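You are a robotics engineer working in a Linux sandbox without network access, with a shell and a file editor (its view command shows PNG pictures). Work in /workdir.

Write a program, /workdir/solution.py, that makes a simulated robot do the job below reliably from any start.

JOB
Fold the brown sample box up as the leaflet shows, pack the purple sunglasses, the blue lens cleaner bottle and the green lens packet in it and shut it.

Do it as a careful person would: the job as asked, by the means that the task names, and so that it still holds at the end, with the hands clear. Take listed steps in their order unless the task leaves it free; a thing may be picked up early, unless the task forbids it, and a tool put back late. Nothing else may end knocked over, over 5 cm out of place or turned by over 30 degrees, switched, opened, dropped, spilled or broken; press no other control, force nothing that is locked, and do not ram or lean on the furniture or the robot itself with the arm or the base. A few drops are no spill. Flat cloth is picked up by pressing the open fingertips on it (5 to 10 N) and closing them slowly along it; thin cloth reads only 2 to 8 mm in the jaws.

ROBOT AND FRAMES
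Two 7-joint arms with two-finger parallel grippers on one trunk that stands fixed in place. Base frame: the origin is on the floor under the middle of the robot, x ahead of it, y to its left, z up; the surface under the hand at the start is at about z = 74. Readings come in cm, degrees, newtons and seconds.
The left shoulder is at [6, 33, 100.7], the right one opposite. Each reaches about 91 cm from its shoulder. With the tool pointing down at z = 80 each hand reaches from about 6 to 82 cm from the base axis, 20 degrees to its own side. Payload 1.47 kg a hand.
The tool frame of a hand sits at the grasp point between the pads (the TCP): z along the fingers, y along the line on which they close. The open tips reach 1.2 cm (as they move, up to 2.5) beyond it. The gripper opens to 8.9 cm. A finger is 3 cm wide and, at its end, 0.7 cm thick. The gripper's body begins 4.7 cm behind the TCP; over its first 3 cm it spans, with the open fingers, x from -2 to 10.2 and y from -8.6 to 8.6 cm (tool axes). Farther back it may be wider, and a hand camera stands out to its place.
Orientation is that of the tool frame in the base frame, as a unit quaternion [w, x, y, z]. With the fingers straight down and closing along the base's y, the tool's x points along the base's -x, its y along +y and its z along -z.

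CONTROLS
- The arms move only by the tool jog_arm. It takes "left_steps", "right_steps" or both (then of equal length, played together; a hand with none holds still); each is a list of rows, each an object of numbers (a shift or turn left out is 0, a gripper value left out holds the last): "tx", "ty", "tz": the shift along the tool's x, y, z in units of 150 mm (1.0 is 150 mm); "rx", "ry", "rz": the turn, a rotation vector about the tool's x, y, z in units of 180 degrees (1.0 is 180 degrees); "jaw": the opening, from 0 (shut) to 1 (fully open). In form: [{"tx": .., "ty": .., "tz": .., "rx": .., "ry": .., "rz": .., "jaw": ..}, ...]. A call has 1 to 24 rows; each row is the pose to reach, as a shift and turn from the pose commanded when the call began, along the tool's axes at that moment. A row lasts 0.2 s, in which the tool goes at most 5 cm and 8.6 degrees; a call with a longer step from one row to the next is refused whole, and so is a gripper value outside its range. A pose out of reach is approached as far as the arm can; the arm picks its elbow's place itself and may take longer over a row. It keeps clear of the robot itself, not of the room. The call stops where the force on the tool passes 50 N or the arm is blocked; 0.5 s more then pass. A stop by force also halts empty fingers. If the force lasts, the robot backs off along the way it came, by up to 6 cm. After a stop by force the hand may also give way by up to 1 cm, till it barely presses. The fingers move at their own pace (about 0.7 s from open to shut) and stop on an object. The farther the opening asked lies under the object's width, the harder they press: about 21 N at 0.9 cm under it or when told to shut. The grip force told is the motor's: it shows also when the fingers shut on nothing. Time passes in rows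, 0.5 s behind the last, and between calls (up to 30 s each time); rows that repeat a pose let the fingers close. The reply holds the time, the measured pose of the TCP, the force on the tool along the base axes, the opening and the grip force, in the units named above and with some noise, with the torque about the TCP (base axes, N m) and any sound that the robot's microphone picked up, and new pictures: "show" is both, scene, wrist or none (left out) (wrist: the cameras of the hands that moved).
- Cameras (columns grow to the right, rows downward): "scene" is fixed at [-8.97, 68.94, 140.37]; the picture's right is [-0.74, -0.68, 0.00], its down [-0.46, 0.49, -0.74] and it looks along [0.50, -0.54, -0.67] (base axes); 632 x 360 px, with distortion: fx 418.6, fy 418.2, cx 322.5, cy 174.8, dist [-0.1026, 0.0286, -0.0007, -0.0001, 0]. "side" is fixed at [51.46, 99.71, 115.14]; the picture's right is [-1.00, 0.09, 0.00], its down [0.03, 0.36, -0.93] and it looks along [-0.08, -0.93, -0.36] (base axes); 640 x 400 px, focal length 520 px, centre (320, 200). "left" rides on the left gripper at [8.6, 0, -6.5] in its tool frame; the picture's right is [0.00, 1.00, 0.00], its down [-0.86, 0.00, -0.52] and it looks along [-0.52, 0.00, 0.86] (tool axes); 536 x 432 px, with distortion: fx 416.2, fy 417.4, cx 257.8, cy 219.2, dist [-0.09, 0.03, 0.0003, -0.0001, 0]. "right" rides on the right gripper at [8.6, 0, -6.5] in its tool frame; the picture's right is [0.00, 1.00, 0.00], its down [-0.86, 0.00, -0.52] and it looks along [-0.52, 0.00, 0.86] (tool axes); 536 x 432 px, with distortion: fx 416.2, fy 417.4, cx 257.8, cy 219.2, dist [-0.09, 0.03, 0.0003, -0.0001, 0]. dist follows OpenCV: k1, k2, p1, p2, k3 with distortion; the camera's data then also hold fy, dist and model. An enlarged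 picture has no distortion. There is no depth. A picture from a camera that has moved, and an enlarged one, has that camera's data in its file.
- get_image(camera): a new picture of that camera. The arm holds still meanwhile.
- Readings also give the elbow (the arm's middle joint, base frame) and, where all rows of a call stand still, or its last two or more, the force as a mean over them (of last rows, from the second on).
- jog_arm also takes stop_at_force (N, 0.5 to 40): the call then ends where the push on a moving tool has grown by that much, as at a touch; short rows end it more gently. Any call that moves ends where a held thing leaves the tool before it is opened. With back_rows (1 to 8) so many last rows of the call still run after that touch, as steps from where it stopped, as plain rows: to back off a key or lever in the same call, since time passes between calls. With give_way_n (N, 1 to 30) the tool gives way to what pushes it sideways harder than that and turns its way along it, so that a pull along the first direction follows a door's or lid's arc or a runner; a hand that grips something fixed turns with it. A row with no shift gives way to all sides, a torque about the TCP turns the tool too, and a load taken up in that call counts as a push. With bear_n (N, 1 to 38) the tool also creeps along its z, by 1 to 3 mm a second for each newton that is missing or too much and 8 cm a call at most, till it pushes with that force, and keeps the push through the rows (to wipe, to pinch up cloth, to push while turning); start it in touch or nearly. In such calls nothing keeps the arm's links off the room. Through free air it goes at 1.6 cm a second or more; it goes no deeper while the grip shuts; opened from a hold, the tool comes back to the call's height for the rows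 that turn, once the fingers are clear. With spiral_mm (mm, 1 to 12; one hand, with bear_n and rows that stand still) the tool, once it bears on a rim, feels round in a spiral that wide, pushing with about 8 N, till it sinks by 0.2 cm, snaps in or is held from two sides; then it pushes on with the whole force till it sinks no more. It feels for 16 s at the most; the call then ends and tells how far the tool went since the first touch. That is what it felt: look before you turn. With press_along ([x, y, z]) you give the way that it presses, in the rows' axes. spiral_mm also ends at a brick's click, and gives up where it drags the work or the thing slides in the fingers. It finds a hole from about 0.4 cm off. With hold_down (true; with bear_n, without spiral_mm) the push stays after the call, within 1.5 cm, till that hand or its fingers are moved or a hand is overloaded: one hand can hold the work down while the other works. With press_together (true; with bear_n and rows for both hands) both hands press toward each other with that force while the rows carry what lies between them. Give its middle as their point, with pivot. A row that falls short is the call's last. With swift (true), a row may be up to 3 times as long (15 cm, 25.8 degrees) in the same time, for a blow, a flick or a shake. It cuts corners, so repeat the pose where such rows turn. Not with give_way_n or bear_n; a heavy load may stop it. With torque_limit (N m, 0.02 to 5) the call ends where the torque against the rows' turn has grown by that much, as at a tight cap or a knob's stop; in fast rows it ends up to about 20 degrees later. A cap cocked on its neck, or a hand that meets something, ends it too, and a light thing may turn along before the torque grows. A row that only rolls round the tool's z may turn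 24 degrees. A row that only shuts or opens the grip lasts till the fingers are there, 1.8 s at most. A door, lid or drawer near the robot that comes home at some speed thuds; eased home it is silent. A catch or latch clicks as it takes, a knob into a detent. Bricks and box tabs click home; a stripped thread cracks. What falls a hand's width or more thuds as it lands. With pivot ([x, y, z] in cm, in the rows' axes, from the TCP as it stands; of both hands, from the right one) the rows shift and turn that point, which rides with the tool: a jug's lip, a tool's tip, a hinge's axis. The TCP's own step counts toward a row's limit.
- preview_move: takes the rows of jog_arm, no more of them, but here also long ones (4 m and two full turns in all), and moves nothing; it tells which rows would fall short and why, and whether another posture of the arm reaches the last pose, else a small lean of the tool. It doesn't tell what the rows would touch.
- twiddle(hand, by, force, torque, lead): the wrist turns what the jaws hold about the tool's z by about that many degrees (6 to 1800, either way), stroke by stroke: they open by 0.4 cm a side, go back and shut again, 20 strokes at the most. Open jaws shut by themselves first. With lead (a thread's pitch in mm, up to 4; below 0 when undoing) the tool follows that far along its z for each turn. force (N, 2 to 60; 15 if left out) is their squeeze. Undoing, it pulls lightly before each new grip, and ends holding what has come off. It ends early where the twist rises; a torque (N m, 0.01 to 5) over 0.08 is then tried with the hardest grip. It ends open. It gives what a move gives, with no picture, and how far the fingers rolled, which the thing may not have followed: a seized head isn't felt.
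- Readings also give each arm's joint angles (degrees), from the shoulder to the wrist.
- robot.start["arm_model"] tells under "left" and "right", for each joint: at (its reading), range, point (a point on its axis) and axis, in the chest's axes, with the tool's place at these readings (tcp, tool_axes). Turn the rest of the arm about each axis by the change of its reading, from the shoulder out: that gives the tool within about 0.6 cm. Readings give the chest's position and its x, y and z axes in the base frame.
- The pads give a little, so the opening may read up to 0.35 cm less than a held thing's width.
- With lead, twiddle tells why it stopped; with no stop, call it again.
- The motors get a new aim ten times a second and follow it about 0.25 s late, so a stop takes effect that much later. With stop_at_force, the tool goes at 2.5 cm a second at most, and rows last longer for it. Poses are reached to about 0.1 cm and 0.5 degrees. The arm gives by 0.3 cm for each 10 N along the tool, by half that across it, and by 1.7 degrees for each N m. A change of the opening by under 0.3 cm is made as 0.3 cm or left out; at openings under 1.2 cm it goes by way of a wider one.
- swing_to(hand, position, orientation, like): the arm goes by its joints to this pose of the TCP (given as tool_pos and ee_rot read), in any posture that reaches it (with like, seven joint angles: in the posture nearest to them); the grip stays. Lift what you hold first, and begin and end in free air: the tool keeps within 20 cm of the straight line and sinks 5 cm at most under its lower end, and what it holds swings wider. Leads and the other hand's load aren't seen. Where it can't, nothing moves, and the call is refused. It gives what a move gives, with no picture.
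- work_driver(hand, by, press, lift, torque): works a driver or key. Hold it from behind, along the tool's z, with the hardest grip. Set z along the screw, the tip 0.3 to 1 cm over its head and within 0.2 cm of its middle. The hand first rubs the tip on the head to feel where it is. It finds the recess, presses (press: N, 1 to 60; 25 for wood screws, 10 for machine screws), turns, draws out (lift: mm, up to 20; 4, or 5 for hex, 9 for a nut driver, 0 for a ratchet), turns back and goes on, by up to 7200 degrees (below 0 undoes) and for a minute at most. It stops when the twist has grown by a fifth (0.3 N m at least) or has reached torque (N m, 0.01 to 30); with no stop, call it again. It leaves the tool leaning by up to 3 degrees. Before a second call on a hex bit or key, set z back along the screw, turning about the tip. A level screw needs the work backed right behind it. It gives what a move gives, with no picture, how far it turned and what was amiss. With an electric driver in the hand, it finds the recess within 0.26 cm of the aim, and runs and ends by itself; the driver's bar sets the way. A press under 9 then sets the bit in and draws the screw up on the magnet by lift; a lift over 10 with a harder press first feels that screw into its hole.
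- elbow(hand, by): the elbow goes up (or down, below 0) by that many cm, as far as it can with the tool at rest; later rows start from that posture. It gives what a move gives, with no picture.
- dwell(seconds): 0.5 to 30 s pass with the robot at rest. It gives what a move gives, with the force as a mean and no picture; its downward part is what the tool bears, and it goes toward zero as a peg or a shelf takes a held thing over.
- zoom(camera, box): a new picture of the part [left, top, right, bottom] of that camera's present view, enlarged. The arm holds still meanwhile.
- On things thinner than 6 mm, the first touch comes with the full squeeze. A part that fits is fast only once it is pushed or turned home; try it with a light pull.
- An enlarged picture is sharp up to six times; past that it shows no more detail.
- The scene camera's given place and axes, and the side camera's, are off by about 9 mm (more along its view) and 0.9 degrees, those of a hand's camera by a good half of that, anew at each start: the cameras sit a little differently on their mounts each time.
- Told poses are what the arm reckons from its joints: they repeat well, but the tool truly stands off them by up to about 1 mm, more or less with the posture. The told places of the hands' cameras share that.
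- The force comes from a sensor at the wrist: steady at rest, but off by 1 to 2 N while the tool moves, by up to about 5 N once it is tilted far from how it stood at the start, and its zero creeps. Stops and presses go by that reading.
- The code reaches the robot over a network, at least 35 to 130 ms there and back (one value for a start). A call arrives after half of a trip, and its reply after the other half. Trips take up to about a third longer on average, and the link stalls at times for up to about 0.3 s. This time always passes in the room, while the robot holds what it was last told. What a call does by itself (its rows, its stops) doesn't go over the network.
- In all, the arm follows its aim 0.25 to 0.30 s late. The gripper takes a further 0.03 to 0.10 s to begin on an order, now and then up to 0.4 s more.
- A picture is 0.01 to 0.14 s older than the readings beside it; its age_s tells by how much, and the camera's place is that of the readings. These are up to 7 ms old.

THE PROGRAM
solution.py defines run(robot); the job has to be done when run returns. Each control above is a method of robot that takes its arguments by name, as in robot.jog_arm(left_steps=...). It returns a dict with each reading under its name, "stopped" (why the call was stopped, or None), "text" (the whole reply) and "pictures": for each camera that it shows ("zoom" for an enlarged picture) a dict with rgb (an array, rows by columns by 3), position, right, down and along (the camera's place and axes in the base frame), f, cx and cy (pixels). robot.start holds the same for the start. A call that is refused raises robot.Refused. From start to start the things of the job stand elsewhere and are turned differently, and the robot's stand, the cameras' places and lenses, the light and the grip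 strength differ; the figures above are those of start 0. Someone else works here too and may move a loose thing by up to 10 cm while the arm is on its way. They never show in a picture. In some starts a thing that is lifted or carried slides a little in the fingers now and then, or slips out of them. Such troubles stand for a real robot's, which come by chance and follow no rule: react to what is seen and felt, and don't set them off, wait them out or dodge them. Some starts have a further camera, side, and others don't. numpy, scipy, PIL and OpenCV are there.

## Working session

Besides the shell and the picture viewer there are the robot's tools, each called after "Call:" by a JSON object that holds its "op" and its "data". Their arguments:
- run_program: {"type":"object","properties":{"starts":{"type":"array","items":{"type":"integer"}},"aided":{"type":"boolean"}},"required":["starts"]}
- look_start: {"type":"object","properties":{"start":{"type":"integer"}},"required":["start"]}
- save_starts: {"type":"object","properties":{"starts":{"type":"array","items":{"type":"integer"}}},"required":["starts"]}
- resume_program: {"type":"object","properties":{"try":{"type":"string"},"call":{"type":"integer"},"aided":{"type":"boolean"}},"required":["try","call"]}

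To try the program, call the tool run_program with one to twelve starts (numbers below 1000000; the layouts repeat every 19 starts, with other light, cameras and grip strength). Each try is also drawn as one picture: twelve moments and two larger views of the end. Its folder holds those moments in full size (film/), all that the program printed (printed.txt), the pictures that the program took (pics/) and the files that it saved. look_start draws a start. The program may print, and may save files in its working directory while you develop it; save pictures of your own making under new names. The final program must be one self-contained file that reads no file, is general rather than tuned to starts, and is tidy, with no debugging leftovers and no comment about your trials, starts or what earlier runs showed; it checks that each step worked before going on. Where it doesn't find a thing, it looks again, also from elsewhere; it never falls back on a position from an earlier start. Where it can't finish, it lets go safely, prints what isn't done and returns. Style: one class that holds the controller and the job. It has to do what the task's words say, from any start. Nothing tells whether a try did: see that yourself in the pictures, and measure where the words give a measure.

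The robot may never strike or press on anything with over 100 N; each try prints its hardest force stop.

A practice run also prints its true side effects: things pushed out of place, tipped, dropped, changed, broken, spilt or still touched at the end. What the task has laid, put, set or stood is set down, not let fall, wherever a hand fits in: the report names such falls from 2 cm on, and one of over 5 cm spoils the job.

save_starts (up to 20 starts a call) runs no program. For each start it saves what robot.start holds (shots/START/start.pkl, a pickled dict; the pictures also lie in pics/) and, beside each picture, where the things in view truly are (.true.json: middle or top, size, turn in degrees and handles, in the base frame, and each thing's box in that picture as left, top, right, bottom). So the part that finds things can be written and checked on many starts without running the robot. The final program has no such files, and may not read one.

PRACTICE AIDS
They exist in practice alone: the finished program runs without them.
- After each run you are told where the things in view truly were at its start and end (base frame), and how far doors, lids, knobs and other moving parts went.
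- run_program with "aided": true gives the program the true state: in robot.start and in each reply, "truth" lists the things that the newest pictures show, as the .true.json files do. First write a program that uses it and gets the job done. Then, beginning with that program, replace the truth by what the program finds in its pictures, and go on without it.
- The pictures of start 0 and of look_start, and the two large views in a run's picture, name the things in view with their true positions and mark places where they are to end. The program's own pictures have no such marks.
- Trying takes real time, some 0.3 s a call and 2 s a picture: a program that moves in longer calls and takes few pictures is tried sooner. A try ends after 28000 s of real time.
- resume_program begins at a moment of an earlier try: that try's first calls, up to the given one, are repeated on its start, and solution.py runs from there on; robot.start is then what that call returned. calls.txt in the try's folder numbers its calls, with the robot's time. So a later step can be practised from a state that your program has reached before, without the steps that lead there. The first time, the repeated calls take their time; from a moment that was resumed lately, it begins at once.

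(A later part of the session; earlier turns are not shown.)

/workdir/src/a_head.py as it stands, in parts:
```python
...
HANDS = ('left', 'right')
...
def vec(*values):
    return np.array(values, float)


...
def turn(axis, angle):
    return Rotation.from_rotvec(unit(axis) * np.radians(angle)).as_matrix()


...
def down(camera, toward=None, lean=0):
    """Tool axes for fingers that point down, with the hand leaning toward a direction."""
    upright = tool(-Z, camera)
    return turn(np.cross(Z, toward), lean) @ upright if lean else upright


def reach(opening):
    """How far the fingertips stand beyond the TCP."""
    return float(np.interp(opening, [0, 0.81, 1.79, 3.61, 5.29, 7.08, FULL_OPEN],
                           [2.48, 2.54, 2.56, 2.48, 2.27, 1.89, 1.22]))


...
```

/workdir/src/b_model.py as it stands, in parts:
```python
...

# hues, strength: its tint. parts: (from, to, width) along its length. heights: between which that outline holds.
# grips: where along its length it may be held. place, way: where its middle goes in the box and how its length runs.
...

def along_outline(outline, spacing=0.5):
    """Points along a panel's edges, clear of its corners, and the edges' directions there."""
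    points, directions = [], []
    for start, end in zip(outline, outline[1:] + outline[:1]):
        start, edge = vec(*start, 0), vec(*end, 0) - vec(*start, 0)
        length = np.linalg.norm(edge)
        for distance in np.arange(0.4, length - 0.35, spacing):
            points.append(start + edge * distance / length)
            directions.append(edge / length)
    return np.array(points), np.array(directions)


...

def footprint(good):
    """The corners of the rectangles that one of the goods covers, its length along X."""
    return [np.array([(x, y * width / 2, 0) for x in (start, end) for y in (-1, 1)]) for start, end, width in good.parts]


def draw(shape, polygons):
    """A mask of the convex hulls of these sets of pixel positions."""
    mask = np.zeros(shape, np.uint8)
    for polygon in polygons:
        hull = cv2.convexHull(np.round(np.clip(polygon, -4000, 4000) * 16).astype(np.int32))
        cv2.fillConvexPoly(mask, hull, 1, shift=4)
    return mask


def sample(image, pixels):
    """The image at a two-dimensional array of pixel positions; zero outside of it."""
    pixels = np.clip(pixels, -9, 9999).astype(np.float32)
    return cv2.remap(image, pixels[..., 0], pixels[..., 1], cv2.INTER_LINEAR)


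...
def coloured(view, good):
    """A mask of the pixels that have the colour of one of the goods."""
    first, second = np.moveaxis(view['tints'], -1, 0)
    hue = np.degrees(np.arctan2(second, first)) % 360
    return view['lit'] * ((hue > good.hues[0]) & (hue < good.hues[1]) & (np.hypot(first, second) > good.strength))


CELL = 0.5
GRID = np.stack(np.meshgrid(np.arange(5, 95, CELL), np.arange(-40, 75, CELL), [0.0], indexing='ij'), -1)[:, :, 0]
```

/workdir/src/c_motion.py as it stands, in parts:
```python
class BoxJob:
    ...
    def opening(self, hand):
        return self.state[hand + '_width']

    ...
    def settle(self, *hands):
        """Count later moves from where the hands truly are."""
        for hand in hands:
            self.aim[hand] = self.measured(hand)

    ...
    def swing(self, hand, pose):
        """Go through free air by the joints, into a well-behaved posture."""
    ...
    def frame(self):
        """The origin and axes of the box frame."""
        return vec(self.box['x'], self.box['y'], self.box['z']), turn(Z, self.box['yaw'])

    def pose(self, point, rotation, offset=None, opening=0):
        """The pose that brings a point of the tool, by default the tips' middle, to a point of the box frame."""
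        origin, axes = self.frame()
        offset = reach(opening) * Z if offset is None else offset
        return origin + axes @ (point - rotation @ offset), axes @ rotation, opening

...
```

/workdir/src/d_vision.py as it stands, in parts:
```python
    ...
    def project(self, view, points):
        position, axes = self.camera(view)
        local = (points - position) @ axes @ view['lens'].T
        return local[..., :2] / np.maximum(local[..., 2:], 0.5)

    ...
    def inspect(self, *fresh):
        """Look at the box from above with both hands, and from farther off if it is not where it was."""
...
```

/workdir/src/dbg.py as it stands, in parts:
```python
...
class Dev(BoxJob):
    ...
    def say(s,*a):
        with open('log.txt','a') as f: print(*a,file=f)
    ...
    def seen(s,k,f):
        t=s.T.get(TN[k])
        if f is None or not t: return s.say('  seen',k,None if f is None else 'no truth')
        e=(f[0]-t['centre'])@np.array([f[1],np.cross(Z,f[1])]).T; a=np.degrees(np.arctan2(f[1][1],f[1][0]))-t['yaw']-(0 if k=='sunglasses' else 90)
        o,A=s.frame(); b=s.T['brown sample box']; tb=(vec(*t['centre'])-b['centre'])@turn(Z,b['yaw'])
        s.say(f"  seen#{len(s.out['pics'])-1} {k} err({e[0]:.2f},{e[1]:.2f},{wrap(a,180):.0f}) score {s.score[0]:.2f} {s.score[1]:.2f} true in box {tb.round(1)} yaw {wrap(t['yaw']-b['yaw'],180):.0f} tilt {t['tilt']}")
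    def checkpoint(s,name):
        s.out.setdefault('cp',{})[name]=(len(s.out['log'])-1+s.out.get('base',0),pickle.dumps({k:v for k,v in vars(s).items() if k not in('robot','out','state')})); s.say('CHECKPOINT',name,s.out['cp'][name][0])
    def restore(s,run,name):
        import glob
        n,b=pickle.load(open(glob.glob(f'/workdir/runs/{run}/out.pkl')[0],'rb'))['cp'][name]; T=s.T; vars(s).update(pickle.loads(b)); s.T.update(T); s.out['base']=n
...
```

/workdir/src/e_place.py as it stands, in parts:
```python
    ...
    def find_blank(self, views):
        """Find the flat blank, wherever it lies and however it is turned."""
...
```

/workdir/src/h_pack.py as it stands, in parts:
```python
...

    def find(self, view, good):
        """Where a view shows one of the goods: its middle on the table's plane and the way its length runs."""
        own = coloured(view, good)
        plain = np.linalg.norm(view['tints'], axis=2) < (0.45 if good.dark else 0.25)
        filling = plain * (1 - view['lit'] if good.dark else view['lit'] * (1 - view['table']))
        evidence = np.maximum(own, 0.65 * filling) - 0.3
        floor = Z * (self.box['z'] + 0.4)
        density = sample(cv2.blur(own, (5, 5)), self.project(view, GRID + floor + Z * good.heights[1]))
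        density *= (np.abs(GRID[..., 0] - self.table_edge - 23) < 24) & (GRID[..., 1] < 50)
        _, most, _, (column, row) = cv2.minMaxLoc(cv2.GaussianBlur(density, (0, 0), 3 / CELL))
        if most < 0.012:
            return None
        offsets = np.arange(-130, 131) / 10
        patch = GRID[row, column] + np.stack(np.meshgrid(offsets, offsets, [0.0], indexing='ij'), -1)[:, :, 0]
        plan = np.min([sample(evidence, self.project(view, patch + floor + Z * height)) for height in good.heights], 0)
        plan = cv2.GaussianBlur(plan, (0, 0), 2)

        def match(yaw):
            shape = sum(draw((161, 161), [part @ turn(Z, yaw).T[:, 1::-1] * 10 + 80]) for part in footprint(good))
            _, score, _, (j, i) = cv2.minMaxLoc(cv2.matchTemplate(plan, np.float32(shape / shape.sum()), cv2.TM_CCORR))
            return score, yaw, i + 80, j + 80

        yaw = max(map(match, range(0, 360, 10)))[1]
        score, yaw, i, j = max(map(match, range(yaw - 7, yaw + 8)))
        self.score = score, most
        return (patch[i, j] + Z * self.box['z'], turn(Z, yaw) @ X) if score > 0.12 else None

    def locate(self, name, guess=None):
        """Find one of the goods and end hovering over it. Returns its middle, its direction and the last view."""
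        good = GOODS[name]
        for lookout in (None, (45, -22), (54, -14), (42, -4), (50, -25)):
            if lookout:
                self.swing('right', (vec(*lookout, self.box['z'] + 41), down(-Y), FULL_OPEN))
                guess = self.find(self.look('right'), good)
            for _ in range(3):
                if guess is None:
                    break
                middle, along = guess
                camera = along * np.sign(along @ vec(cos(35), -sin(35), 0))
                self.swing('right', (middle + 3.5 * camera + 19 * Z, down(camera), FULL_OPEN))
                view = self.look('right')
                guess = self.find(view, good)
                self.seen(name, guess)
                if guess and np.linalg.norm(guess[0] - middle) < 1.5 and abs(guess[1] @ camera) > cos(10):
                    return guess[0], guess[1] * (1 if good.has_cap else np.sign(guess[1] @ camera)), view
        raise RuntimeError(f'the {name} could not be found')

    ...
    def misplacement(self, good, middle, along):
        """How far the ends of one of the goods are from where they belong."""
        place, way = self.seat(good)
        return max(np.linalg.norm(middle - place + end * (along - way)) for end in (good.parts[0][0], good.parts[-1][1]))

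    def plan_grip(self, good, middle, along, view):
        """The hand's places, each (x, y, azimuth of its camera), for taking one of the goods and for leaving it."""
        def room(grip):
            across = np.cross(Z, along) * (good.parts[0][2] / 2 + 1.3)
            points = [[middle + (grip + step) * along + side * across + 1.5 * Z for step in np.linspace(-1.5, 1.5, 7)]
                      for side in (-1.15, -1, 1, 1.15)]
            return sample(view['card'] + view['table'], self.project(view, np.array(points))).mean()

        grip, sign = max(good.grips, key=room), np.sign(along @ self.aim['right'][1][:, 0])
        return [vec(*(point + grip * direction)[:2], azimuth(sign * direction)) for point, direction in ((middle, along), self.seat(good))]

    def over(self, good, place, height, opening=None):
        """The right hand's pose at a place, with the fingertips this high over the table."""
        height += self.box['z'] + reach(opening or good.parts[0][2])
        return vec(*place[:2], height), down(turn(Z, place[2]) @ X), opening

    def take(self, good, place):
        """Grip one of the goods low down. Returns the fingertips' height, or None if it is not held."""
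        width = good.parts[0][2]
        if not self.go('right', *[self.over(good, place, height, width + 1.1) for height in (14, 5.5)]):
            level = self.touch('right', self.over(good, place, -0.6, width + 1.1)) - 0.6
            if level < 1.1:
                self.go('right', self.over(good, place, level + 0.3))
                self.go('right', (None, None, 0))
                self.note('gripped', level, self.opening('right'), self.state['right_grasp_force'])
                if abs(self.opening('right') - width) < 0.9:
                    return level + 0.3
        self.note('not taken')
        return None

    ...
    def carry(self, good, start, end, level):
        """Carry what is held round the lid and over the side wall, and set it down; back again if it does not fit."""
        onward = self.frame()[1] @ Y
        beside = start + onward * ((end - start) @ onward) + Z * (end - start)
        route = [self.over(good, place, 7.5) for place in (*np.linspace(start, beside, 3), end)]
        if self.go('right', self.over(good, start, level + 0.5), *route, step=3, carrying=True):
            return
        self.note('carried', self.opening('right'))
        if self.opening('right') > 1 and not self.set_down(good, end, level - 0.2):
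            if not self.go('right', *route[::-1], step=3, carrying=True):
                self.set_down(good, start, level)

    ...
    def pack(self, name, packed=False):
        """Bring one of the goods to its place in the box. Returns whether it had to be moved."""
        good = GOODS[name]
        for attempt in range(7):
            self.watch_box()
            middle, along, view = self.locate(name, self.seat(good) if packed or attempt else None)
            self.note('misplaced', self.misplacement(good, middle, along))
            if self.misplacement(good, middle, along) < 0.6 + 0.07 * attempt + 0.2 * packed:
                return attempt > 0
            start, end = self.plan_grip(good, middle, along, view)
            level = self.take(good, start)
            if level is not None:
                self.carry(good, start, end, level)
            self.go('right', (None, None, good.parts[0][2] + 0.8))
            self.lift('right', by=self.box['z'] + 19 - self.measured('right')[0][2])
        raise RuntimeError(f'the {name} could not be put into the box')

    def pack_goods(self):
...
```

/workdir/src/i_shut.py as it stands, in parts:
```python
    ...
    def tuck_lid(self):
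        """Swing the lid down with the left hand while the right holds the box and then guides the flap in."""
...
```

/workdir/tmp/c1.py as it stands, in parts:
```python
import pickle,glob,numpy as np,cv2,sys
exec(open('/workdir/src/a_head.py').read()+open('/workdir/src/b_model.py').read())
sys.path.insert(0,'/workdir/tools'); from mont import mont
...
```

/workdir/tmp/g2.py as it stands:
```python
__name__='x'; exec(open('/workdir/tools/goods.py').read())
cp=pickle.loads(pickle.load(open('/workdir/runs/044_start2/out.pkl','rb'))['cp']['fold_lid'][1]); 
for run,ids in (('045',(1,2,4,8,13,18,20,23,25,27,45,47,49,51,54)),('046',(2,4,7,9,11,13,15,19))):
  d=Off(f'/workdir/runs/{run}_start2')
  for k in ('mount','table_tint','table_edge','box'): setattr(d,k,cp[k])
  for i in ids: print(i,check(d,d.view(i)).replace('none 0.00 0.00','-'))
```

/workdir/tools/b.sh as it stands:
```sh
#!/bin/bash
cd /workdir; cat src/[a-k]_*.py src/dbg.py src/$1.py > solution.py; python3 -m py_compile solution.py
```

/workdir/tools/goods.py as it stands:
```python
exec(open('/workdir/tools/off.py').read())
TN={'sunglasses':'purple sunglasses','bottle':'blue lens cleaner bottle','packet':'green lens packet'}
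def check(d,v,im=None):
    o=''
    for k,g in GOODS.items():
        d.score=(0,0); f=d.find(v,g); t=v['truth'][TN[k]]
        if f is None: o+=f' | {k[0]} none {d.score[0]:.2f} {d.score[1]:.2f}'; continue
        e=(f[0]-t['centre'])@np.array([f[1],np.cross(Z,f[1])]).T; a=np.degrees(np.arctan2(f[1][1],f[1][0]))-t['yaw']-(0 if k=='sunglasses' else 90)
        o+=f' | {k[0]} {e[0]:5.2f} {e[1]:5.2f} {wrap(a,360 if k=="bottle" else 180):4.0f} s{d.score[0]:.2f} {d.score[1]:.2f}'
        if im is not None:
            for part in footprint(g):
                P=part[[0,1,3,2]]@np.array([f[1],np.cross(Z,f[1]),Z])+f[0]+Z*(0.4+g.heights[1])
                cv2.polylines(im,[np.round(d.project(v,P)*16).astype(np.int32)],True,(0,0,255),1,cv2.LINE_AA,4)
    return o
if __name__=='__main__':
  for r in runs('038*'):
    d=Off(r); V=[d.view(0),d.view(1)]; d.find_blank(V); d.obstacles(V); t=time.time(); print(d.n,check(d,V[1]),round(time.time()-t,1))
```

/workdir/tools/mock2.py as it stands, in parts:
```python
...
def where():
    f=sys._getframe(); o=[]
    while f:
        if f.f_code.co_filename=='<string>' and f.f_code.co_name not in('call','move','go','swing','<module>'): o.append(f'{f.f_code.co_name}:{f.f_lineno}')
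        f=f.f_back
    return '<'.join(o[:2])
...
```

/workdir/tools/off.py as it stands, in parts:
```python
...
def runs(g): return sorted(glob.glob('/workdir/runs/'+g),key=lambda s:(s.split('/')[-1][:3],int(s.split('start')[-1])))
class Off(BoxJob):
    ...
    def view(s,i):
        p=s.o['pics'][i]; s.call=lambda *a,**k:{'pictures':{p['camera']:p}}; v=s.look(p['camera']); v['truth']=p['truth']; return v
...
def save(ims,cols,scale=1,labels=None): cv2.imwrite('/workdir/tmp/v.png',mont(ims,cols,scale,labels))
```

View /workdir/tmp/v.png

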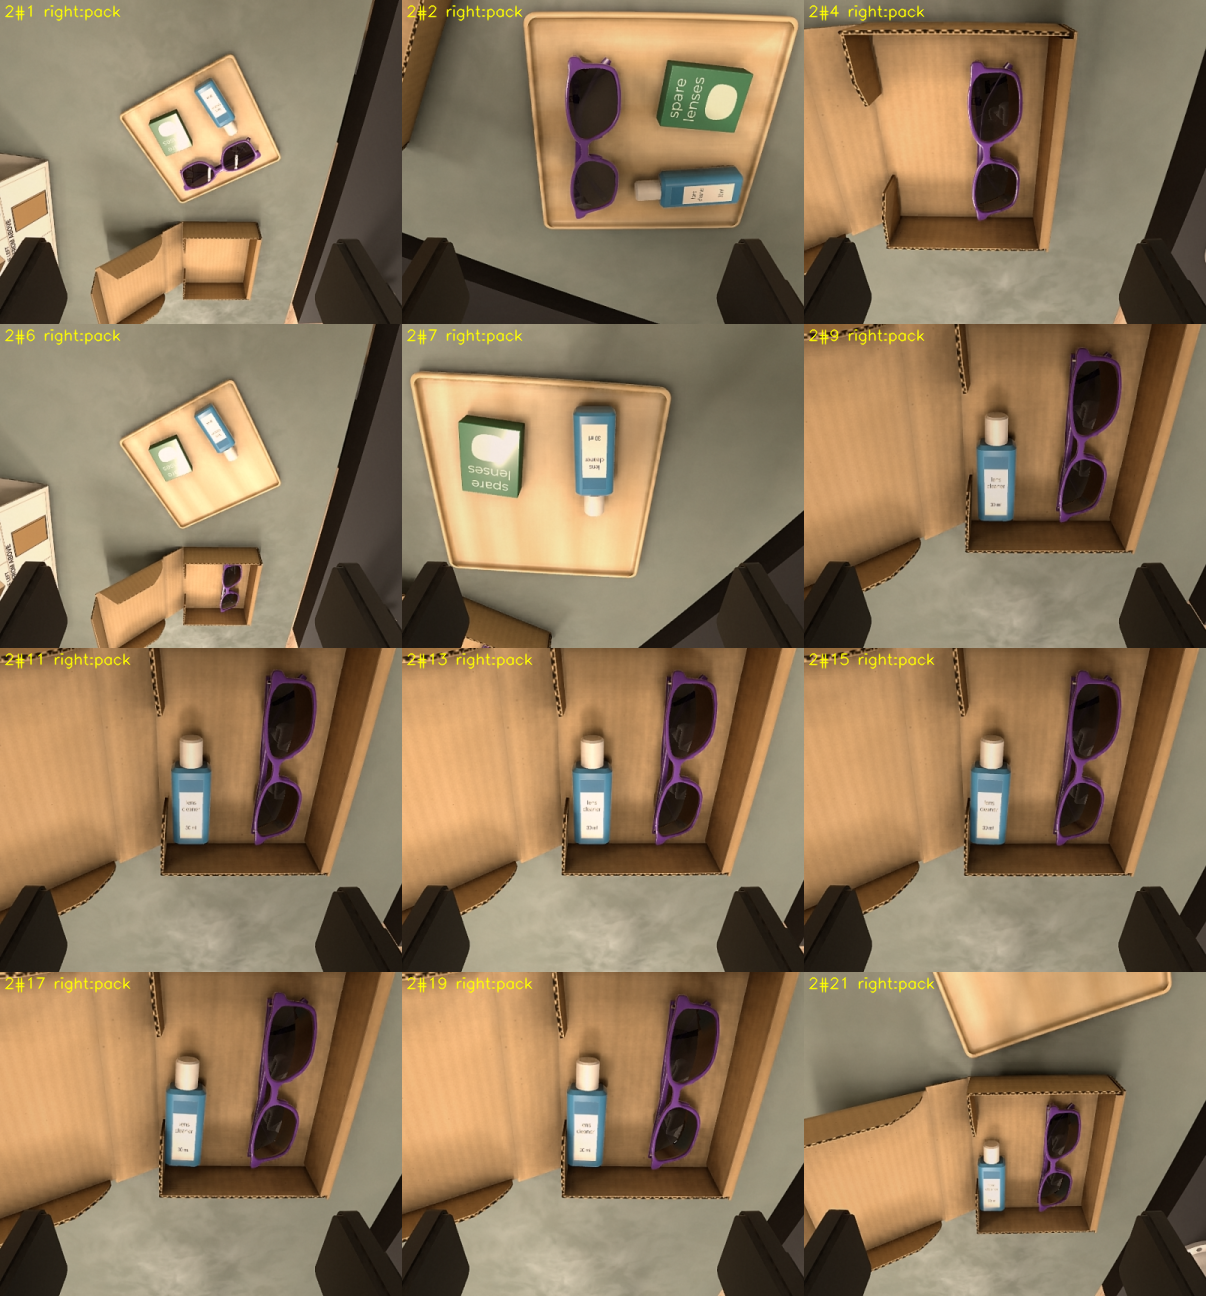

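```bash
cd /workdir && python3 - <<'E'
import re
s=open('src/h_pack.py').read()
a=s.index('    def find(self'); b=s.index('    def locate(self')
s=s[:a]+'''    def find(self, view, good):
        """Where a view shows one of the goods: its middle on the table's plane and the way its length runs."""
        def from_above(image, points, height):
            return sample(image, self.project(view, points + Z * (self.box['z'] + height)))

        own = coloured(view, good)
        density = from_above(cv2.blur(own, (5, 5)), GRID, good.heights[1])
        density *= (np.abs(GRID[..., 0] - self.table_edge - 23) < 24) & (GRID[..., 1] < 50)
        _, most, _, (column, row) = cv2.minMaxLoc(cv2.GaussianBlur(density, (0, 0), 3 / CELL))
        if most < 0.012:
            return None
        offsets = np.arange(-130, 131) / 10
        patch = GRID[row, column] + np.stack(np.meshgrid(offsets, offsets, [0.0], indexing='ij'), -1)[:, :, 0]
        plan = np.min([main_hull(from_above(own, patch, height) > 0.5) for height in good.heights], 0).astype(np.float32)
        plan = cv2.GaussianBlur(plan, (0, 0), 3)

        def match(yaw):
            shape = draw((161, 161), [rectangle(good.length, good.width) @ turn(Z, yaw).T[:, 1::-1] * 10 + 80])
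            _, inside, _, (j, i) = cv2.minMaxLoc(cv2.matchTemplate(plan, np.float32(shape), cv2.TM_CCORR))
            return inside / max(shape.sum(), plan.sum()), yaw, i + 80, j + 80

        yaw = max(map(match, range(0, 180, 10)))[1]
        score, yaw, i, j = max(map(match, range(yaw - 7, yaw + 8)))
        self.score = score, most
        if score < 0.6:
            return None
        middle, along = patch[i, j], turn(Z, yaw) @ X
        if good.cap:
            white = view['lit'] * (1 - view['table']) * np.exp(-3 * np.linalg.norm(view['tints'], axis=2))
            spots = np.linspace((good.length / 2 + 0.5) * along, (good.length / 2 + good.cap - 0.5) * along, 9)
            along = along * max((1, -1), key=lambda sign: from_above(white, middle + sign * spots[None], 2).mean())
        return middle + Z * self.box['z'], along

'''+s[b:]
open('src/h_pack.py','w').write(s)
s=open('src/b_model.py').read()
a=s.index('# hues, strength'); b=s.index('def along_outline')
s=s[:a]+'''# hues, strength: the tint of its body. length, width, heights: that body's outline and between which heights it holds.
# cap: how far a white cap stands out. grips: where along its length it may be held.
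# place, way: where the body's middle goes in the box, and how its length runs there.
Good = namedtuple('Good', 'hues strength length width heights cap grips place way')
GOODS = {
    'sunglasses': Good((65, 140), 0.25, 14.0, 4.1, (1.9, 2.6), 0, (3.6, -3.6), vec(0, -2.7, 0), X),
    'bottle': Good((190, 222), 0.25, 7.1, 3.2, (0.7, 2.4), 2.3, (1.7,), vec(-3.85, 4.4, 0), X),
    'packet': Good((232, 290), 0.09, 6.2, 4.8, (0.5, 2.2), 0, (-1.6,), vec(4.75, 3.05, 0), Y)}


'''+s[b:]
a=s.index('def footprint'); b=s.index('def draw(')
s=s[:a]+'''def rectangle(length, width):
    return np.array([(x * length / 2, y * width / 2, 0) for x in (-1, 1) for y in (-1, 1)])


'''+s[b:]
a=s.index('def sample(')
s=s[:a]+'''def main_hull(mask):
    """The convex hull of the largest blob in a mask, small gaps bridged."""
    mask = cv2.morphologyEx(mask.astype(np.uint8), cv2.MORPH_OPEN, np.ones((2, 2), np.uint8), anchor=(0, 0))
    labels = cv2.connectedComponents(cv2.dilate(mask, np.ones((9, 9), np.uint8)))[1] * mask
    if not labels.any():
        return mask
    return draw(mask.shape, [np.argwhere(labels == np.bincount(labels[labels > 0]).argmax())[:, ::-1]])


'''+s[a:]
s=s.replace("cv2.morphologyEx(mask.astype(np.uint8), cv2.MORPH_OPEN, np.ones((2, 2), np.uint8), anchor=(0, 0))","cv2.medianBlur(mask.astype(np.uint8), 3)")
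open('src/b_model.py','w').write(s)
s=open('tools/goods.py').read()
s=s.replace("e=(f[0]-t['centre'])","e=(f[0]+f[1]*g.cap/2-t['centre'])")
s=s.replace("for part in footprint(g):","for part in [rectangle(g.length,g.width)]:").replace("Z*(0.4+g.heights[1])","Z*g.heights[1]")
open('tools/goods.py','w').write(s)
s=open('src/dbg.py').read()
s=s.replace("e=(f[0]-t['centre'])","e=(f[0]+f[1]*GOODS[k].cap/2-t['centre'])")
open('src/dbg.py','w').write(s)
E
python3 tmp/g2.py; python3 tools/goods.py
```

```text
1  | s  0.05  0.09    1 s0.90 0.14 | b  0.09 -0.11    2 s0.83 0.18 | p  0.18 -0.31    3 s0.80 0.31
2  | s  0.19  0.35   -2 s0.87 0.13 | b -0.01  0.08    2 s0.76 0.22 | p  0.13  0.04    3 s0.86 0.33
4  | s  0.00  0.00    0 s0.86 0.12 | b - | p -
8  | s -0.02 -0.10    0 s0.85 0.12 | b - | p -
13  | s  0.00  0.00    0 s0.86 0.12 | b - | p -
18  | s - | b  0.29 -0.01    2 s0.85 0.17 | p  0.40 -0.32    3 s0.75 0.24
20  | s  0.00  0.00   -1 s0.90 0.13 | b  0.15  0.00    0 s0.82 0.18 | p -
23  | s - | b - | p  0.31 -0.05    3 s0.83 0.27
25  | s  0.10 -0.10    1 s0.80 0.13 | b  0.15  0.00    0 s0.74 0.21 | p -
27  | s - | b - | p  0.31 -0.05    1 s0.84 0.30
45  | s  0.20 -0.10   -1 s0.80 0.13 | b  0.26  0.16    1 s0.73 0.21 | p -0.20  0.20    0 s0.81 0.31
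47  | s  0.00 -0.10   -1 s0.85 0.12 | b  0.35  0.06    1 s0.73 0.18 | p -0.01  0.20   -2 s0.82 0.30
49  | s  0.10  0.00   -1 s0.90 0.13 | b  0.25  0.06    1 s0.82 0.19 | p none 0.42 0.19
51  | s  0.10 -0.10   -1 s0.90 0.12 | b  0.25  0.00    0 s0.81 0.19 | p none 0.44 0.19
54  | s  0.00  0.00   -1 s0.90 0.13 | b  0.15  0.00    0 s0.81 0.18 | p none 0.41 0.19
2  | s  0.19  0.35   -2 s0.87 0.12 | b -0.07  0.00    2 s0.77 0.22 | p  0.13  0.04    3 s0.86 0.33
4  | s -0.00 -0.10    0 s0.85 0.12 | b - | p -
7  | s - | b  0.23 -0.09    2 s0.85 0.17 | p  0.31 -0.27    3 s0.80 0.24
9  | s  0.10 -0.10    0 s0.79 0.13 | b -0.25 -0.00    0 s0.80 0.17 | p -
11  | s -0.00 -0.20    0 s0.79 0.14 | b -0.15 -0.00    0 s0.80 0.17 | p -
13  | s -0.00 -0.20    0 s0.79 0.15 | b -0.25 -0.02   -1 s0.81 0.17 | p -
15  | s  0.10 -0.10   -2 s0.80 0.14 | b -0.15 -0.00    0 s0.81 0.16 | p -
19  | s -0.03 -0.20    1 s0.80 0.14 | b -0.26 -0.00    0 s0.82 0.18 | p -
0  | s  0.07 -0.27   -3 s0.89 0.14 | b -0.10 -0.22   -3 s0.86 0.17 | p -0.13  0.18   -2 s0.69 0.16 0.3
1  | s -0.51 -0.39   -1 s0.83 0.14 | b  0.01 -0.22    2 s0.76 0.18 | p none 0.40 0.09 0.3
2  | s -0.03  0.14    1 s0.87 0.15 | b  0.15 -0.03    2 s0.82 0.19 | p none 0.47 0.13 0.3
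3  | s  0.33 -0.43   -1 s0.90 0.16 | b  0.58  0.40   -1 s0.75 0.18 | p none 0.07 0.03 0.3
4  | s  0.66  0.24    0 s0.83 0.13 | b  0.16 -0.40   -1 s0.84 0.17 | p none 0.48 0.11 0.3
5  | s  0.16  0.12   -1 s0.90 0.16 | b  0.18  0.17   -4 s0.80 0.18 | p  0.01  0.14   -1 s0.81 0.28 0.2
6  | s  0.03 -0.31    0 s0.82 0.13 | b -0.59  0.11    0 s0.81 0.18 | p  0.54 -0.17    2 s0.75 0.18 0.2
7  | s -0.17  0.56    0 s0.87 0.14 | b  0.62 -0.07   -4 s0.80 0.17 | p -0.47  0.19    2 s0.80 0.31 0.2
8  | s -0.16 -0.23    0 s0.88 0.15 | b -0.15 -0.08   -1 s0.80 0.17 | p -0.79 -0.18   -4 s0.60 0.11 0.3
9  | s -0.45  0.30    2 s0.87 0.14 | b  0.34  0.29   -3 s0.81 0.18 | p  0.30  0.26    0 s0.80 0.32 0.3
10  | s  0.93 -0.34    1 s0.90 0.13 | b -0.33 -1.06   -1 s0.78 0.18 | p -0.06 -1.30   -2 s0.73 0.31 0.2
11  | s  0.07  0.76   -1 s0.89 0.16 | b -0.55  0.20   -1 s0.84 0.17 | p -0.67  0.08    2 s0.83 0.30 0.2
```

```bash
cd /workdir && cat > tmp/g4.py <<'E'
__name__='x'; exec(open('/workdir/tools/goods.py').read())
ims=[];ls=[]
def add(d,v,l):
    t=v['truth'][TN['packet']]; u,w=d.project(v,vec(*t['centre'])).astype(int); r=45 if 'a' in l else 90
    u=np.clip(u,r,536-r); w=np.clip(w,r,432-r)
    im=np.clip(v['rgb'],0,255).astype(np.uint8)[:,:,::-1]; m=np.zeros_like(im); m[...,2]=v['card']*255; m[...,1]=v['table']*160; m[...,0]=coloured(v,GOODS['packet'])*255; m[v['lit']==0]=90
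    for x in (im,m): ims.append(cv2.resize(x[w-r:w+r,u-r:u+r],(240,240))); ls.append(l)
    pts=d.project(v,vec(*t['centre'])+np.array([[(a,b,0.9) for a in (-1.8,0,1.8) for b in (-1.8,0,1.8)]]))
    T=sample(v['tints'],pts)[0]; print(l,np.round(np.degrees(np.arctan2(T[:,1],T[:,0]))%360),np.round(np.hypot(*T.T),2))
for r in runs('038*'):
    d=Off(r)
    if d.n in (0,1,2,3,4,8):
        V=[d.view(0),d.view(1)]; d.find_blank(V); add(d,V[1],f'a{d.n}')
cp=pickle.loads(pickle.load(open('/workdir/runs/044_start2/out.pkl','rb'))['cp']['fold_lid'][1])
d=Off('/workdir/runs/045_start2')
for k in ('mount','table_tint','table_edge','box'): setattr(d,k,cp[k])
for i in (18,47,49): add(d,d.view(i),str(i))
save(ims,6,1,ls)
E
python3 tmp/g4.py
```

```text
a0 [ 18. 245. 251.  26. 245. 251.  35. 250.   9.] [0.3  0.15 0.2  0.05 0.11 0.1  0.04 0.03 0.09]
a1 [248. 228. 249. 183. 161. 165. 159. 130.  33.] [0.08 0.06 0.13 0.02 0.06 0.06 0.07 0.04 0.17]
a2 [221. 184. 185. 185. 220. 244. 245. 249.  15.] [0.08 0.15 0.1  0.11 0.08 0.12 0.12 0.15 0.17]
a3 [175. 170. 150. 170. 169. 169.   5. 239. 234.] [0.07 0.08 0.03 0.08 0.08 0.07 0.36 0.06 0.05]
a4 [221. 260. 286. 251. 218. 245. 318.  24. 253.] [0.02 0.03 0.03 0.09 0.01 0.06 0.19 0.04 0.16]
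a8 [ 80.  78.  82. 251. 254. 253. 155.  73. 343.] [0.06 0.08 0.06 0.06 0.07 0.08 0.   0.08 0.1 ]
18 [297. 227. 243. 183. 211. 244. 247. 247. 282.] [0.29 0.12 0.16 0.15 0.1  0.22 0.19 0.24 0.14]
47 [247. 247. 243. 247. 248. 244. 248.   2. 245.] [0.61 0.3  0.61 0.6  0.52 0.54 0.45 0.05 0.41]
49 [244. 246. 244. 211. 247. 236. 206. 205. 241.] [0.14 0.22 0.24 0.05 0.15 0.06 0.02 0.08 0.1 ]
```

View /workdir/tmp/v.png

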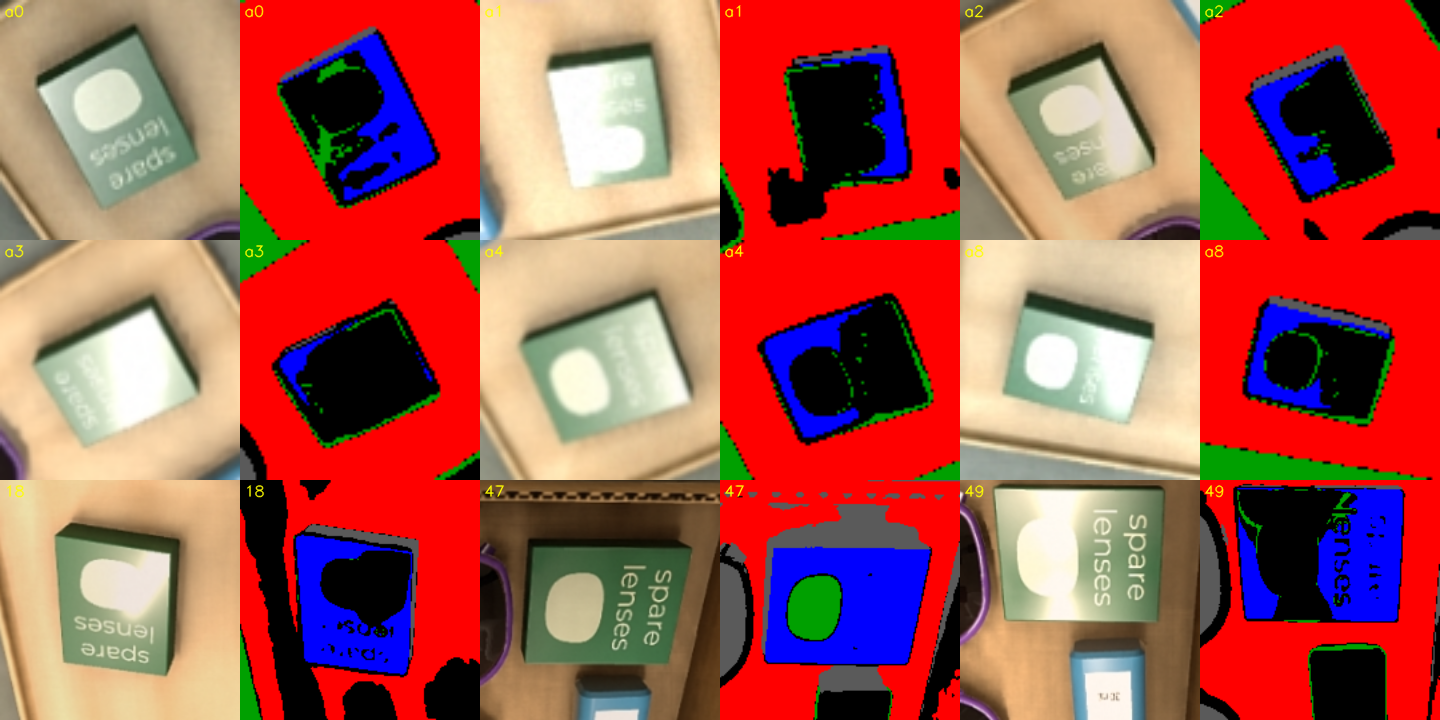

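```bash
cd /workdir && python3 - <<'E'
s=open('src/h_pack.py').read()
s=s.replace("""        own = coloured(view, good)
        density = from_above(cv2.blur(own, (5, 5)), GRID, good.heights[1])
""","""        own = coloured(view, good)
        pale = view['lit'] * (1 - view['table']) * np.clip(1.8 - 6 * np.linalg.norm(view['tints'], axis=2), 0, 0.7)
        density = from_above(cv2.blur(own * view['lit'], (5, 5)), GRID, good.heights[1])
""")
s=s.replace("""        plan = np.min([main_hull(from_above(own, patch, height) > 0.5) for height in good.heights], 0).astype(np.float32)
        plan = cv2.GaussianBlur(plan, (0, 0), 3)
""","""        plan = np.min([np.maximum(main_hull(from_above(own, patch, height) > 0.5), from_above(pale, patch, height))
                       for height in good.heights], 0)
        plan = cv2.GaussianBlur(plan, (0, 0), 3)
""")
s=s.replace("inside / max(shape.sum(), plan.sum())","inside / shape.sum()").replace("if score < 0.6:","if score < 0.55:")
s=s.replace("""            white = view['lit'] * (1 - view['table']) * np.exp(-3 * np.linalg.norm(view['tints'], axis=2))
""","").replace("from_above(white,","from_above(pale,")
open('src/h_pack.py','w').write(s)
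s=open('src/b_model.py').read()
s=s.replace("""    return view['lit'] * ((hue > good.hues[0]) & (hue < good.hues[1]) & (np.hypot(first, second) > good.strength))""",
"""    vivid = np.hypot(first, second) > np.where(view['lit'], good.strength, 0.35)
    return ((hue > good.hues[0]) & (hue < good.hues[1]) & vivid & (view['rgb'].max(2) > 20)).astype(np.float32)""")
open('src/b_model.py','w').write(s)
E
python3 tmp/g2.py; python3 tools/goods.py
```

```text
1  | s  0.32  0.16    0 s0.95 0.14 | b  0.18 -0.17    2 s0.85 0.18 | p  0.35 -0.63    3 s0.86 0.31
2  | s  0.19  0.35   -2 s0.87 0.13 | b  0.07  0.02    2 s0.79 0.22 | p  0.13  0.04    3 s0.87 0.33
4  | s  0.00  0.00    0 s0.87 0.12 | b - | p -
8  | s -0.12 -0.08    0 s0.86 0.12 | b - | p -
13  | s  0.00  0.00    0 s0.87 0.12 | b - | p -
18  | s - | b  0.29 -0.01    2 s0.87 0.17 | p  0.62 -0.33   -4 s0.83 0.24
20  | s  0.00  0.00   -1 s0.90 0.13 | b  0.35  0.00    0 s0.84 0.18 | p -
23  | s - | b - | p  0.31 -0.05    3 s0.86 0.27
25  | s  0.10 -0.10    1 s0.80 0.13 | b  0.35  0.01    1 s0.77 0.21 | p -
27  | s - | b - | p  0.31 -0.05    1 s0.86 0.30
45  | s  0.20 -0.10   -1 s0.80 0.13 | b  0.45  0.04    0 s0.76 0.21 | p -0.20  0.20    0 s0.82 0.31
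47  | s  0.00 -0.10   -1 s0.86 0.12 | b  0.65  0.03    0 s0.77 0.18 | p  0.00  0.20    0 s0.84 0.30
49  | s  0.10  0.00   -1 s0.90 0.13 | b  0.45  0.05    1 s0.84 0.19 | p -0.10  0.10    0 s0.71 0.19
51  | s  0.10 -0.10   -1 s0.90 0.12 | b  0.15  0.00    0 s0.85 0.19 | p -0.10  0.10    0 s0.73 0.19
54  | s  0.00  0.00   -1 s0.90 0.13 | b  0.05  0.00    0 s0.85 0.18 | p -0.10  0.10    0 s0.72 0.19
2  | s  0.19  0.35   -2 s0.87 0.12 | b  0.01 -0.06    2 s0.80 0.22 | p  0.13  0.04    3 s0.87 0.33
4  | s -0.10 -0.10    0 s0.86 0.12 | b - | p -
7  | s - | b  0.37 -0.07    2 s0.87 0.17 | p  0.50 -0.39   -4 s0.84 0.24
9  | s -0.00 -0.20    0 s0.80 0.13 | b  0.05  0.00    0 s0.84 0.17 | p -
11  | s -0.00 -0.20    0 s0.81 0.14 | b  0.15  0.00    0 s0.84 0.17 | p -
13  | s -0.10 -0.20    0 s0.80 0.15 | b  0.05  0.00    0 s0.84 0.17 | p -
15  | s -0.01 -0.20    0 s0.81 0.14 | b  0.05  0.00    0 s0.84 0.16 | p -
19  | s -0.03 -0.20    1 s0.81 0.14 | b -0.07 -0.03    0 s0.85 0.18 | p -
0  | s  0.05 -0.28    0 s0.92 0.14 | b  0.04 -0.20   -3 s0.88 0.17 | p -0.09  0.05   -2 s0.79 0.16 0.3
1  | s -0.51 -0.39   -1 s0.83 0.14 | b  0.23 -0.20    2 s0.79 0.18 | p  0.04  0.40   -3 s0.71 0.09 0.3
2  | s  0.19  0.12    0 s0.94 0.15 | b  0.37 -0.07    2 s0.84 0.19 | p  0.31 -0.27    3 s0.71 0.13 0.3
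3  | s  0.26 -0.52    1 s0.92 0.16 | b  0.58  0.40   -1 s0.77 0.18 | p  0.50  0.53    0 s0.59 0.03 0.3
4  | s  0.66  0.24    0 s0.83 0.13 | b  0.24 -0.42    0 s0.86 0.17 | p  0.01  0.32    1 s0.73 0.11 0.3
5  | s  0.22  0.04   -2 s0.93 0.16 | b  0.40  0.20   -4 s0.83 0.18 | p  0.09  0.21   -1 s0.85 0.28 0.3
6  | s  0.03 -0.31    0 s0.82 0.13 | b -0.37  0.08    0 s0.84 0.18 | p  0.63 -0.13    2 s0.82 0.18 0.3
7  | s  0.02  0.51    0 s0.91 0.14 | b  0.62 -0.07   -4 s0.81 0.17 | p -0.43  0.39    2 s0.87 0.31 0.3
8  | s -0.16 -0.23    0 s0.89 0.15 | b -0.15 -0.08   -1 s0.82 0.17 | p -0.39 -0.10    1 s0.77 0.11 0.3
9  | s -0.45  0.30    2 s0.88 0.14 | b  0.34  0.29   -3 s0.83 0.18 | p  0.24  0.34    0 s0.86 0.32 0.4
10  | s  0.78 -0.35    2 s0.91 0.13 | b -0.19 -1.06   -1 s0.81 0.18 | p -0.06 -1.30   -2 s0.83 0.31 0.3
11  | s  0.11  0.66    0 s0.94 0.16 | b -0.45  0.22   -1 s0.86 0.17 | p -0.67  0.08    2 s0.87 0.30 0.3
```

```bash
cd /workdir && python3 - <<'E'
s=open('src/h_pack.py').read()
s=s.replace("""        plan = np.min([np.maximum(main_hull(from_above(own, patch, height) > 0.5), from_above(pale, patch, height))
                       for height in good.heights], 0)
""","""        glare = pale * (good.cap == 0)
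        plan = np.min([np.maximum(main_hull(from_above(own, patch, height) > 0.5), from_above(glare, patch, height))
                       for height in good.heights], 0)
""")
s=s.replace("if good.has_cap else","if good.cap else")
s=s.replace("for end in (good.parts[0][0], good.parts[-1][1]))","for end in (-good.length / 2, good.length / 2))")
a=s.index("        def room(grip):"); b=s.index("        grip, sign = max")
s=s[:a]+'''        def room(grip):
            points = np.array([[middle + (grip + step) * along + side * (good.width / 2 + gap) * np.cross(Z, along) + 1.5 * Z
                                for step in np.linspace(-1.6, 1.6, 9)] for side in (-1, 1) for gap in (0.8, 1.2, 1.6)])
            x, y, _ = np.moveaxis((points - origin) @ axes, -1, 0)
            walls = (np.abs(x) < 9.5) & (np.abs(y) < 7.8) & ((np.abs(x) > 8.9) | (y < -6.5) | (np.abs(x) > 3.8) & (y > 6.7))
            free = sample(view['card'] + view['table'], self.project(view, points))
            return (free - 5 * walls).mean() - 0.05 * abs(grip - good.grips[0]) / good.length

        origin, axes = self.frame()
'''+s[b:]
s=s.replace("good.parts[0][2]","good.width").replace("        width = good.width\n","").replace("width + 1.1","good.width + 1.1")
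s=s.replace("if abs(self.opening('right') - width) < 0.9:","if -1.3 < self.opening('right') - good.width < 0.5:")
s=s.replace("self.over(good, place, 7.5)","self.over(good, place, 7)")
s=s.replace("< 0.6 + 0.07 * attempt + 0.2 * packed","< 0.7 + 0.07 * attempt + 0.2 * packed")
open('src/h_pack.py','w').write(s)
s=open('src/b_model.py').read()
s=s.replace("2.3, (1.7,)","2.3, (2.0, 2.9)")
open('src/b_model.py','w').write(s)
E
cat > src/t4.py <<'E'
def main(d):
    d.restore('044_start2' if d.robot.start['truth'] and False else RUN[round(d.state['clock'])>0 and pick(d)],'fold_lid'); d.settle(*HANDS); d.tag='pack'
E
cat > src/t4.py <<'E'
def main(d):
    d.restore('044_start2','fold_lid'); d.settle(*HANDS); d.tag='pack'
    try: d.pack_goods(); d.checkpoint("pack")
    except RuntimeError as e: d.say(e); return
    d.swing('right',d.pose(vec(1,-10,14),down(-Y),vec(-1.5,0,reach(4)),4))
    for x,lean,side in ((1,33,0),(3,33,0),(3,33,10),(3,28,15)):
        for y,z in ((-9.5,13),(-7.55,4.7),(-10.5,5.8)):
            p,R,_=d.pose(vec(x,y,z),turn(Y,side)@down(-Y,-Y,lean),vec(-0.3,0,reach(4)),4)
            p0,R0=d.aim['right']
            v=R0.T@(p-p0)/15; r=Rotation.from_matrix(R0.T@R).as_rotvec()/np.pi
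            o=d.robot.preview_move(right_steps=[dict(zip(('tx','ty','tz','rx','ry','rz'),[*v.tolist(),*r.tolist()]))])
            d.say(x,lean,side,y,z,o['text'][:200].replace('\n',' '))
    d.tag='shut'; d.tuck_lid(); d.inspect('back','lid'); d.checkpoint('shut')
E
tools/b.sh t4; sed -n 60,110p src/h_pack.py; python3 tmp/g2.py | tail -12
```

```text
        origin, axes = self.frame()
        return origin + axes @ good.place, axes @ good.way

    def misplacement(self, good, middle, along):
        """How far the ends of one of the goods are from where they belong."""
        place, way = self.seat(good)
        return max(np.linalg.norm(middle - place + end * (along - way)) for end in (-good.length / 2, good.length / 2))

    def plan_grip(self, good, middle, along, view):
        """The hand's places, each (x, y, azimuth of its camera), for taking one of the goods and for leaving it."""
        def room(grip):
            points = np.array([[middle + (grip + step) * along + side * (good.width / 2 + gap) * np.cross(Z, along) + 1.5 * Z
                                for step in np.linspace(-1.6, 1.6, 9)] for side in (-1, 1) for gap in (0.8, 1.2, 1.6)])
            x, y, _ = np.moveaxis((points - origin) @ axes, -1, 0)
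            walls = (np.abs(x) < 9.5) & (np.abs(y) < 7.8) & ((np.abs(x) > 8.9) | (y < -6.5) | (np.abs(x) > 3.8) & (y > 6.7))
            free = sample(view['card'] + view['table'], self.project(view, points))
            return (free - 5 * walls).mean() - 0.05 * abs(grip - good.grips[0]) / good.length

        origin, axes = self.frame()
        grip, sign = max(good.grips, key=room), np.sign(along @ self.aim['right'][1][:, 0])
        return [vec(*(point + grip * direction)[:2], azimuth(sign * direction)) for point, direction in ((middle, along), self.seat(good))]

    def over(self, good, place, height, opening=None):
        """The right hand's pose at a place, with the fingertips this high over the table."""
        height += self.box['z'] + reach(opening or good.width)
        return vec(*place[:2], height), down(turn(Z, place[2]) @ X), opening

    def take(self, good, place):
        """Grip one of the goods low down. Returns the fingertips' height, or None if it is not held."""
        if not self.go('right', *[self.over(good, place, height, good.width + 1.1) for height in (14, 5.5)]):
            level = self.touch('right', self.over(good, place, -0.6, good.width + 1.1)) - 0.6
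            if level < 1.1:
                self.go('right', self.over(good, place, level + 0.3))
                self.go('right', (None, None, 0))
                self.note('gripped', level, self.opening('right'), self.state['right_grasp_force'])
                if -1.3 < self.opening('right') - good.width < 0.5:
                    return level + 0.3
        self.note('not taken')
        return None

    def set_down(self, good, place, level):
        """Lower what is held until it rests. Returns whether that was at about the expected level."""
        short = self.touch('right', self.over(good, place, level - 1))
        self.note('set down', short - 1, self.opening('right'))
        return short < 2.3

    def carry(self, good, start, end, level):
        """Carry what is held round the lid and over the side wall, and set it down; back again if it does not fit."""
        onward = self.frame()[1] @ Y
        beside = start + onward * ((end - start) @ onward) + Z * (end - start)
        route = [self.over(good, place, 7) for place in (*np.linspace(start, beside, 3), end)]
47  | s  0.00 -0.10   -1 s0.86 0.12 | b  0.25  0.06    1 s0.74 0.18 | p  0.00  0.20    0 s0.84 0.30
49  | s  0.10  0.00   -1 s0.90 0.13 | b  0.25  0.06    1 s0.82 0.19 | p -0.10  0.10    0 s0.71 0.19
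51  | s  0.10 -0.10   -1 s0.90 0.12 | b  0.15  0.00    0 s0.83 0.19 | p -0.10  0.10    0 s0.73 0.19
54  | s  0.00  0.00   -1 s0.90 0.13 | b  0.05  0.00    0 s0.83 0.18 | p -0.10  0.10    0 s0.72 0.19
2  | s  0.19  0.35   -2 s0.87 0.12 | b  0.01 -0.06    2 s0.79 0.22 | p  0.13  0.04    3 s0.87 0.33
4  | s -0.10 -0.10    0 s0.86 0.12 | b - | p -
7  | s - | b  0.23 -0.09    2 s0.85 0.17 | p  0.50 -0.39   -4 s0.84 0.24
9  | s -0.00 -0.20    0 s0.80 0.13 | b -0.25 -0.00    0 s0.81 0.17 | p -
11  | s -0.00 -0.20    0 s0.81 0.14 | b -0.15  0.02    1 s0.81 0.17 | p -
13  | s -0.10 -0.20    0 s0.80 0.15 | b -0.15 -0.00    0 s0.82 0.17 | p -
15  | s -0.01 -0.20    0 s0.81 0.14 | b -0.15 -0.00    0 s0.81 0.16 | p -
19  | s -0.03 -0.20    1 s0.81 0.14 | b -0.26 -0.00    0 s0.83 0.18 | p -
```

Call:
{"op": "resume_program", "data": {"try": "044_start2", "call": 243, "aided": true}}

```text
start 2: the program ran to its end; ended at 674 s after 104 calls; force stops 0; side effects: none; picture: runs/047_start2/film.png
truly, at the start (base frame, cm): brown sample box middle [40.7, 22.7, 74.1], turned -87.0 degrees; purple sunglasses middle [40.6, -3.6, 76.3], turned 30.0 degrees; brown sample box inside top [40.8, 22.7, 74.3], turned -87.0 degrees; blue lens cleaner bottle middle [40.7, -13.1, 75.6], turned 33.0 degrees; green lens packet middle [48.2, -9.0, 75.4], turned 24.0 degrees; goods tray middle [42.9, -7.9, 74.5], turned 29.0 degrees; purple sunglasses inner arm middle [39.8, -2.9, 75.2], turned to -0.0 degrees (shut 0.0, open 86.0); purple sunglasses outer arm middle [40.3, -2.6, 74.8], turned to 0.6 degrees (shut 0.0, open 86.0); brown sample box right side middle [41.2, 11.3, 74.1], turned to 0.0 degrees (shut 90.0, open 0.0); brown sample box back wall middle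 [50.3, 23.1, 74.1], turned to -0.0 degrees (shut 90.0, open 0.0); brown sample box right back ear middle [50.8, 11.7, 74.1], turned to 0.0 degrees (shut 90.0, open 0.0); brown sample box front wall middle [31.0, 22.2, 74.1], turned to -0.0 degrees (shut 90.0, open 0.0); brown sample box right front ear middle [31.2, 10.8, 74.1], turned to -0.0 degrees (shut 90.0, open 0.0); brown sample box wall top middle [28.4, 22.1, 74.1], turned to -0.0 degrees (shut 90.0, open 0.0); brown sample box left side middle [40.2, 34.1, 74.1], turned to 0.0 degrees (shut 90.0, open 0.0); brown sample box inner wall middle [25.9, 22.0, 74.1], turned to 0.0 degrees (shut 90.0, open 0.0)
truly, at the end (base frame, cm): brown sample box middle [38.2, 26.8, 74.1], turned -82.0 degrees; purple sunglasses middle [35.5, 26.0, 76.1], turned -79.0 degrees; brown sample box inside top [38.4, 26.8, 74.3], turned -82.0 degrees; blue lens cleaner bottle middle [42.3, 29.9, 75.4], turned -172.0 degrees; green lens packet middle [42.2, 22.6, 75.2], turned 97.0 degrees; brown sample box wall top middle [31.2, 25.8, 78.7], turned to 90.5 degrees (shut 90.0, open 0.0); brown sample box inner wall middle [31.6, 25.9, 76.4], turned to 88.6 degrees (shut 90.0, open 0.0); brown sample box right front ear middle [32.1, 19.6, 76.4], turned to 89.6 degrees (shut 90.0, open 0.0); brown sample box front wall middle [30.9, 25.8, 76.4], turned to 89.4 degrees (shut 90.0, open 0.0); brown sample box right side middle [39.5, 17.7, 76.4], turned to 90.1 degrees (shut 90.0, open 0.0); purple sunglasses inner arm middle [36.4, 26.5, 75.0], turned to -0.0 degrees (shut 0.0, open 86.0); purple sunglasses outer arm middle [36.5, 25.9, 74.6], turned to 0.7 degrees (shut 0.0, open 86.0); brown sample box right back ear middle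 [46.0, 21.2, 76.4], turned to 93.5 degrees (shut 90.0, open 0.0); brown sample box left side middle [37.0, 35.9, 76.4], turned to 90.3 degrees (shut 90.0, open 0.0); brown sample box back wall middle [47.3, 28.1, 75.6], turned to 38.9 degrees (shut 90.0, open 0.0); brown sample box right lid wing middle [54.7, 20.6, 82.8], turned to 100.0 degrees (shut 90.0, open 0.0)
truly, parts that move: purple sunglasses inner arm turns from 0 (shut) to 86 (open) degrees: -0 at the start, -0 to -0 on the way, -0 at the end; purple sunglasses outer arm turns from 0 (shut) to 86 (open) degrees: 0.6 at the start, 0.5 to 0.9 on the way, 0.7 at the end; brown sample box right side turns from 90 (shut) to 0 (open) degrees: 0 at the start, 0 to 90.1 on the way, 90.1 at the end; brown sample box back wall turns from 90 (shut) to 0 (open) degrees: -0 at the start, -0 to 39.2 on the way, 38.9 at the end; brown sample box right back ear turns from 90 (shut) to 0 (open) degrees: 0 at the start, 0 to 93.5 on the way, 93.5 at the end; brown sample box front wall turns from 90 (shut) to 0 (open) degrees: -0 at the start, -0 to 89.4 on the way, 89.4 at the end; brown sample box right front ear turns from 90 (shut) to 0 (open) degrees: -0 at the start, -0 to 89.6 on the way, 89.6 at the end; brown sample box wall top turns from 90 (shut) to 0 (open) degrees: -0 at the start, -0 to 90.5 on the way, 90.5 at the end
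Refused('it found no way there; nothing moved')
```

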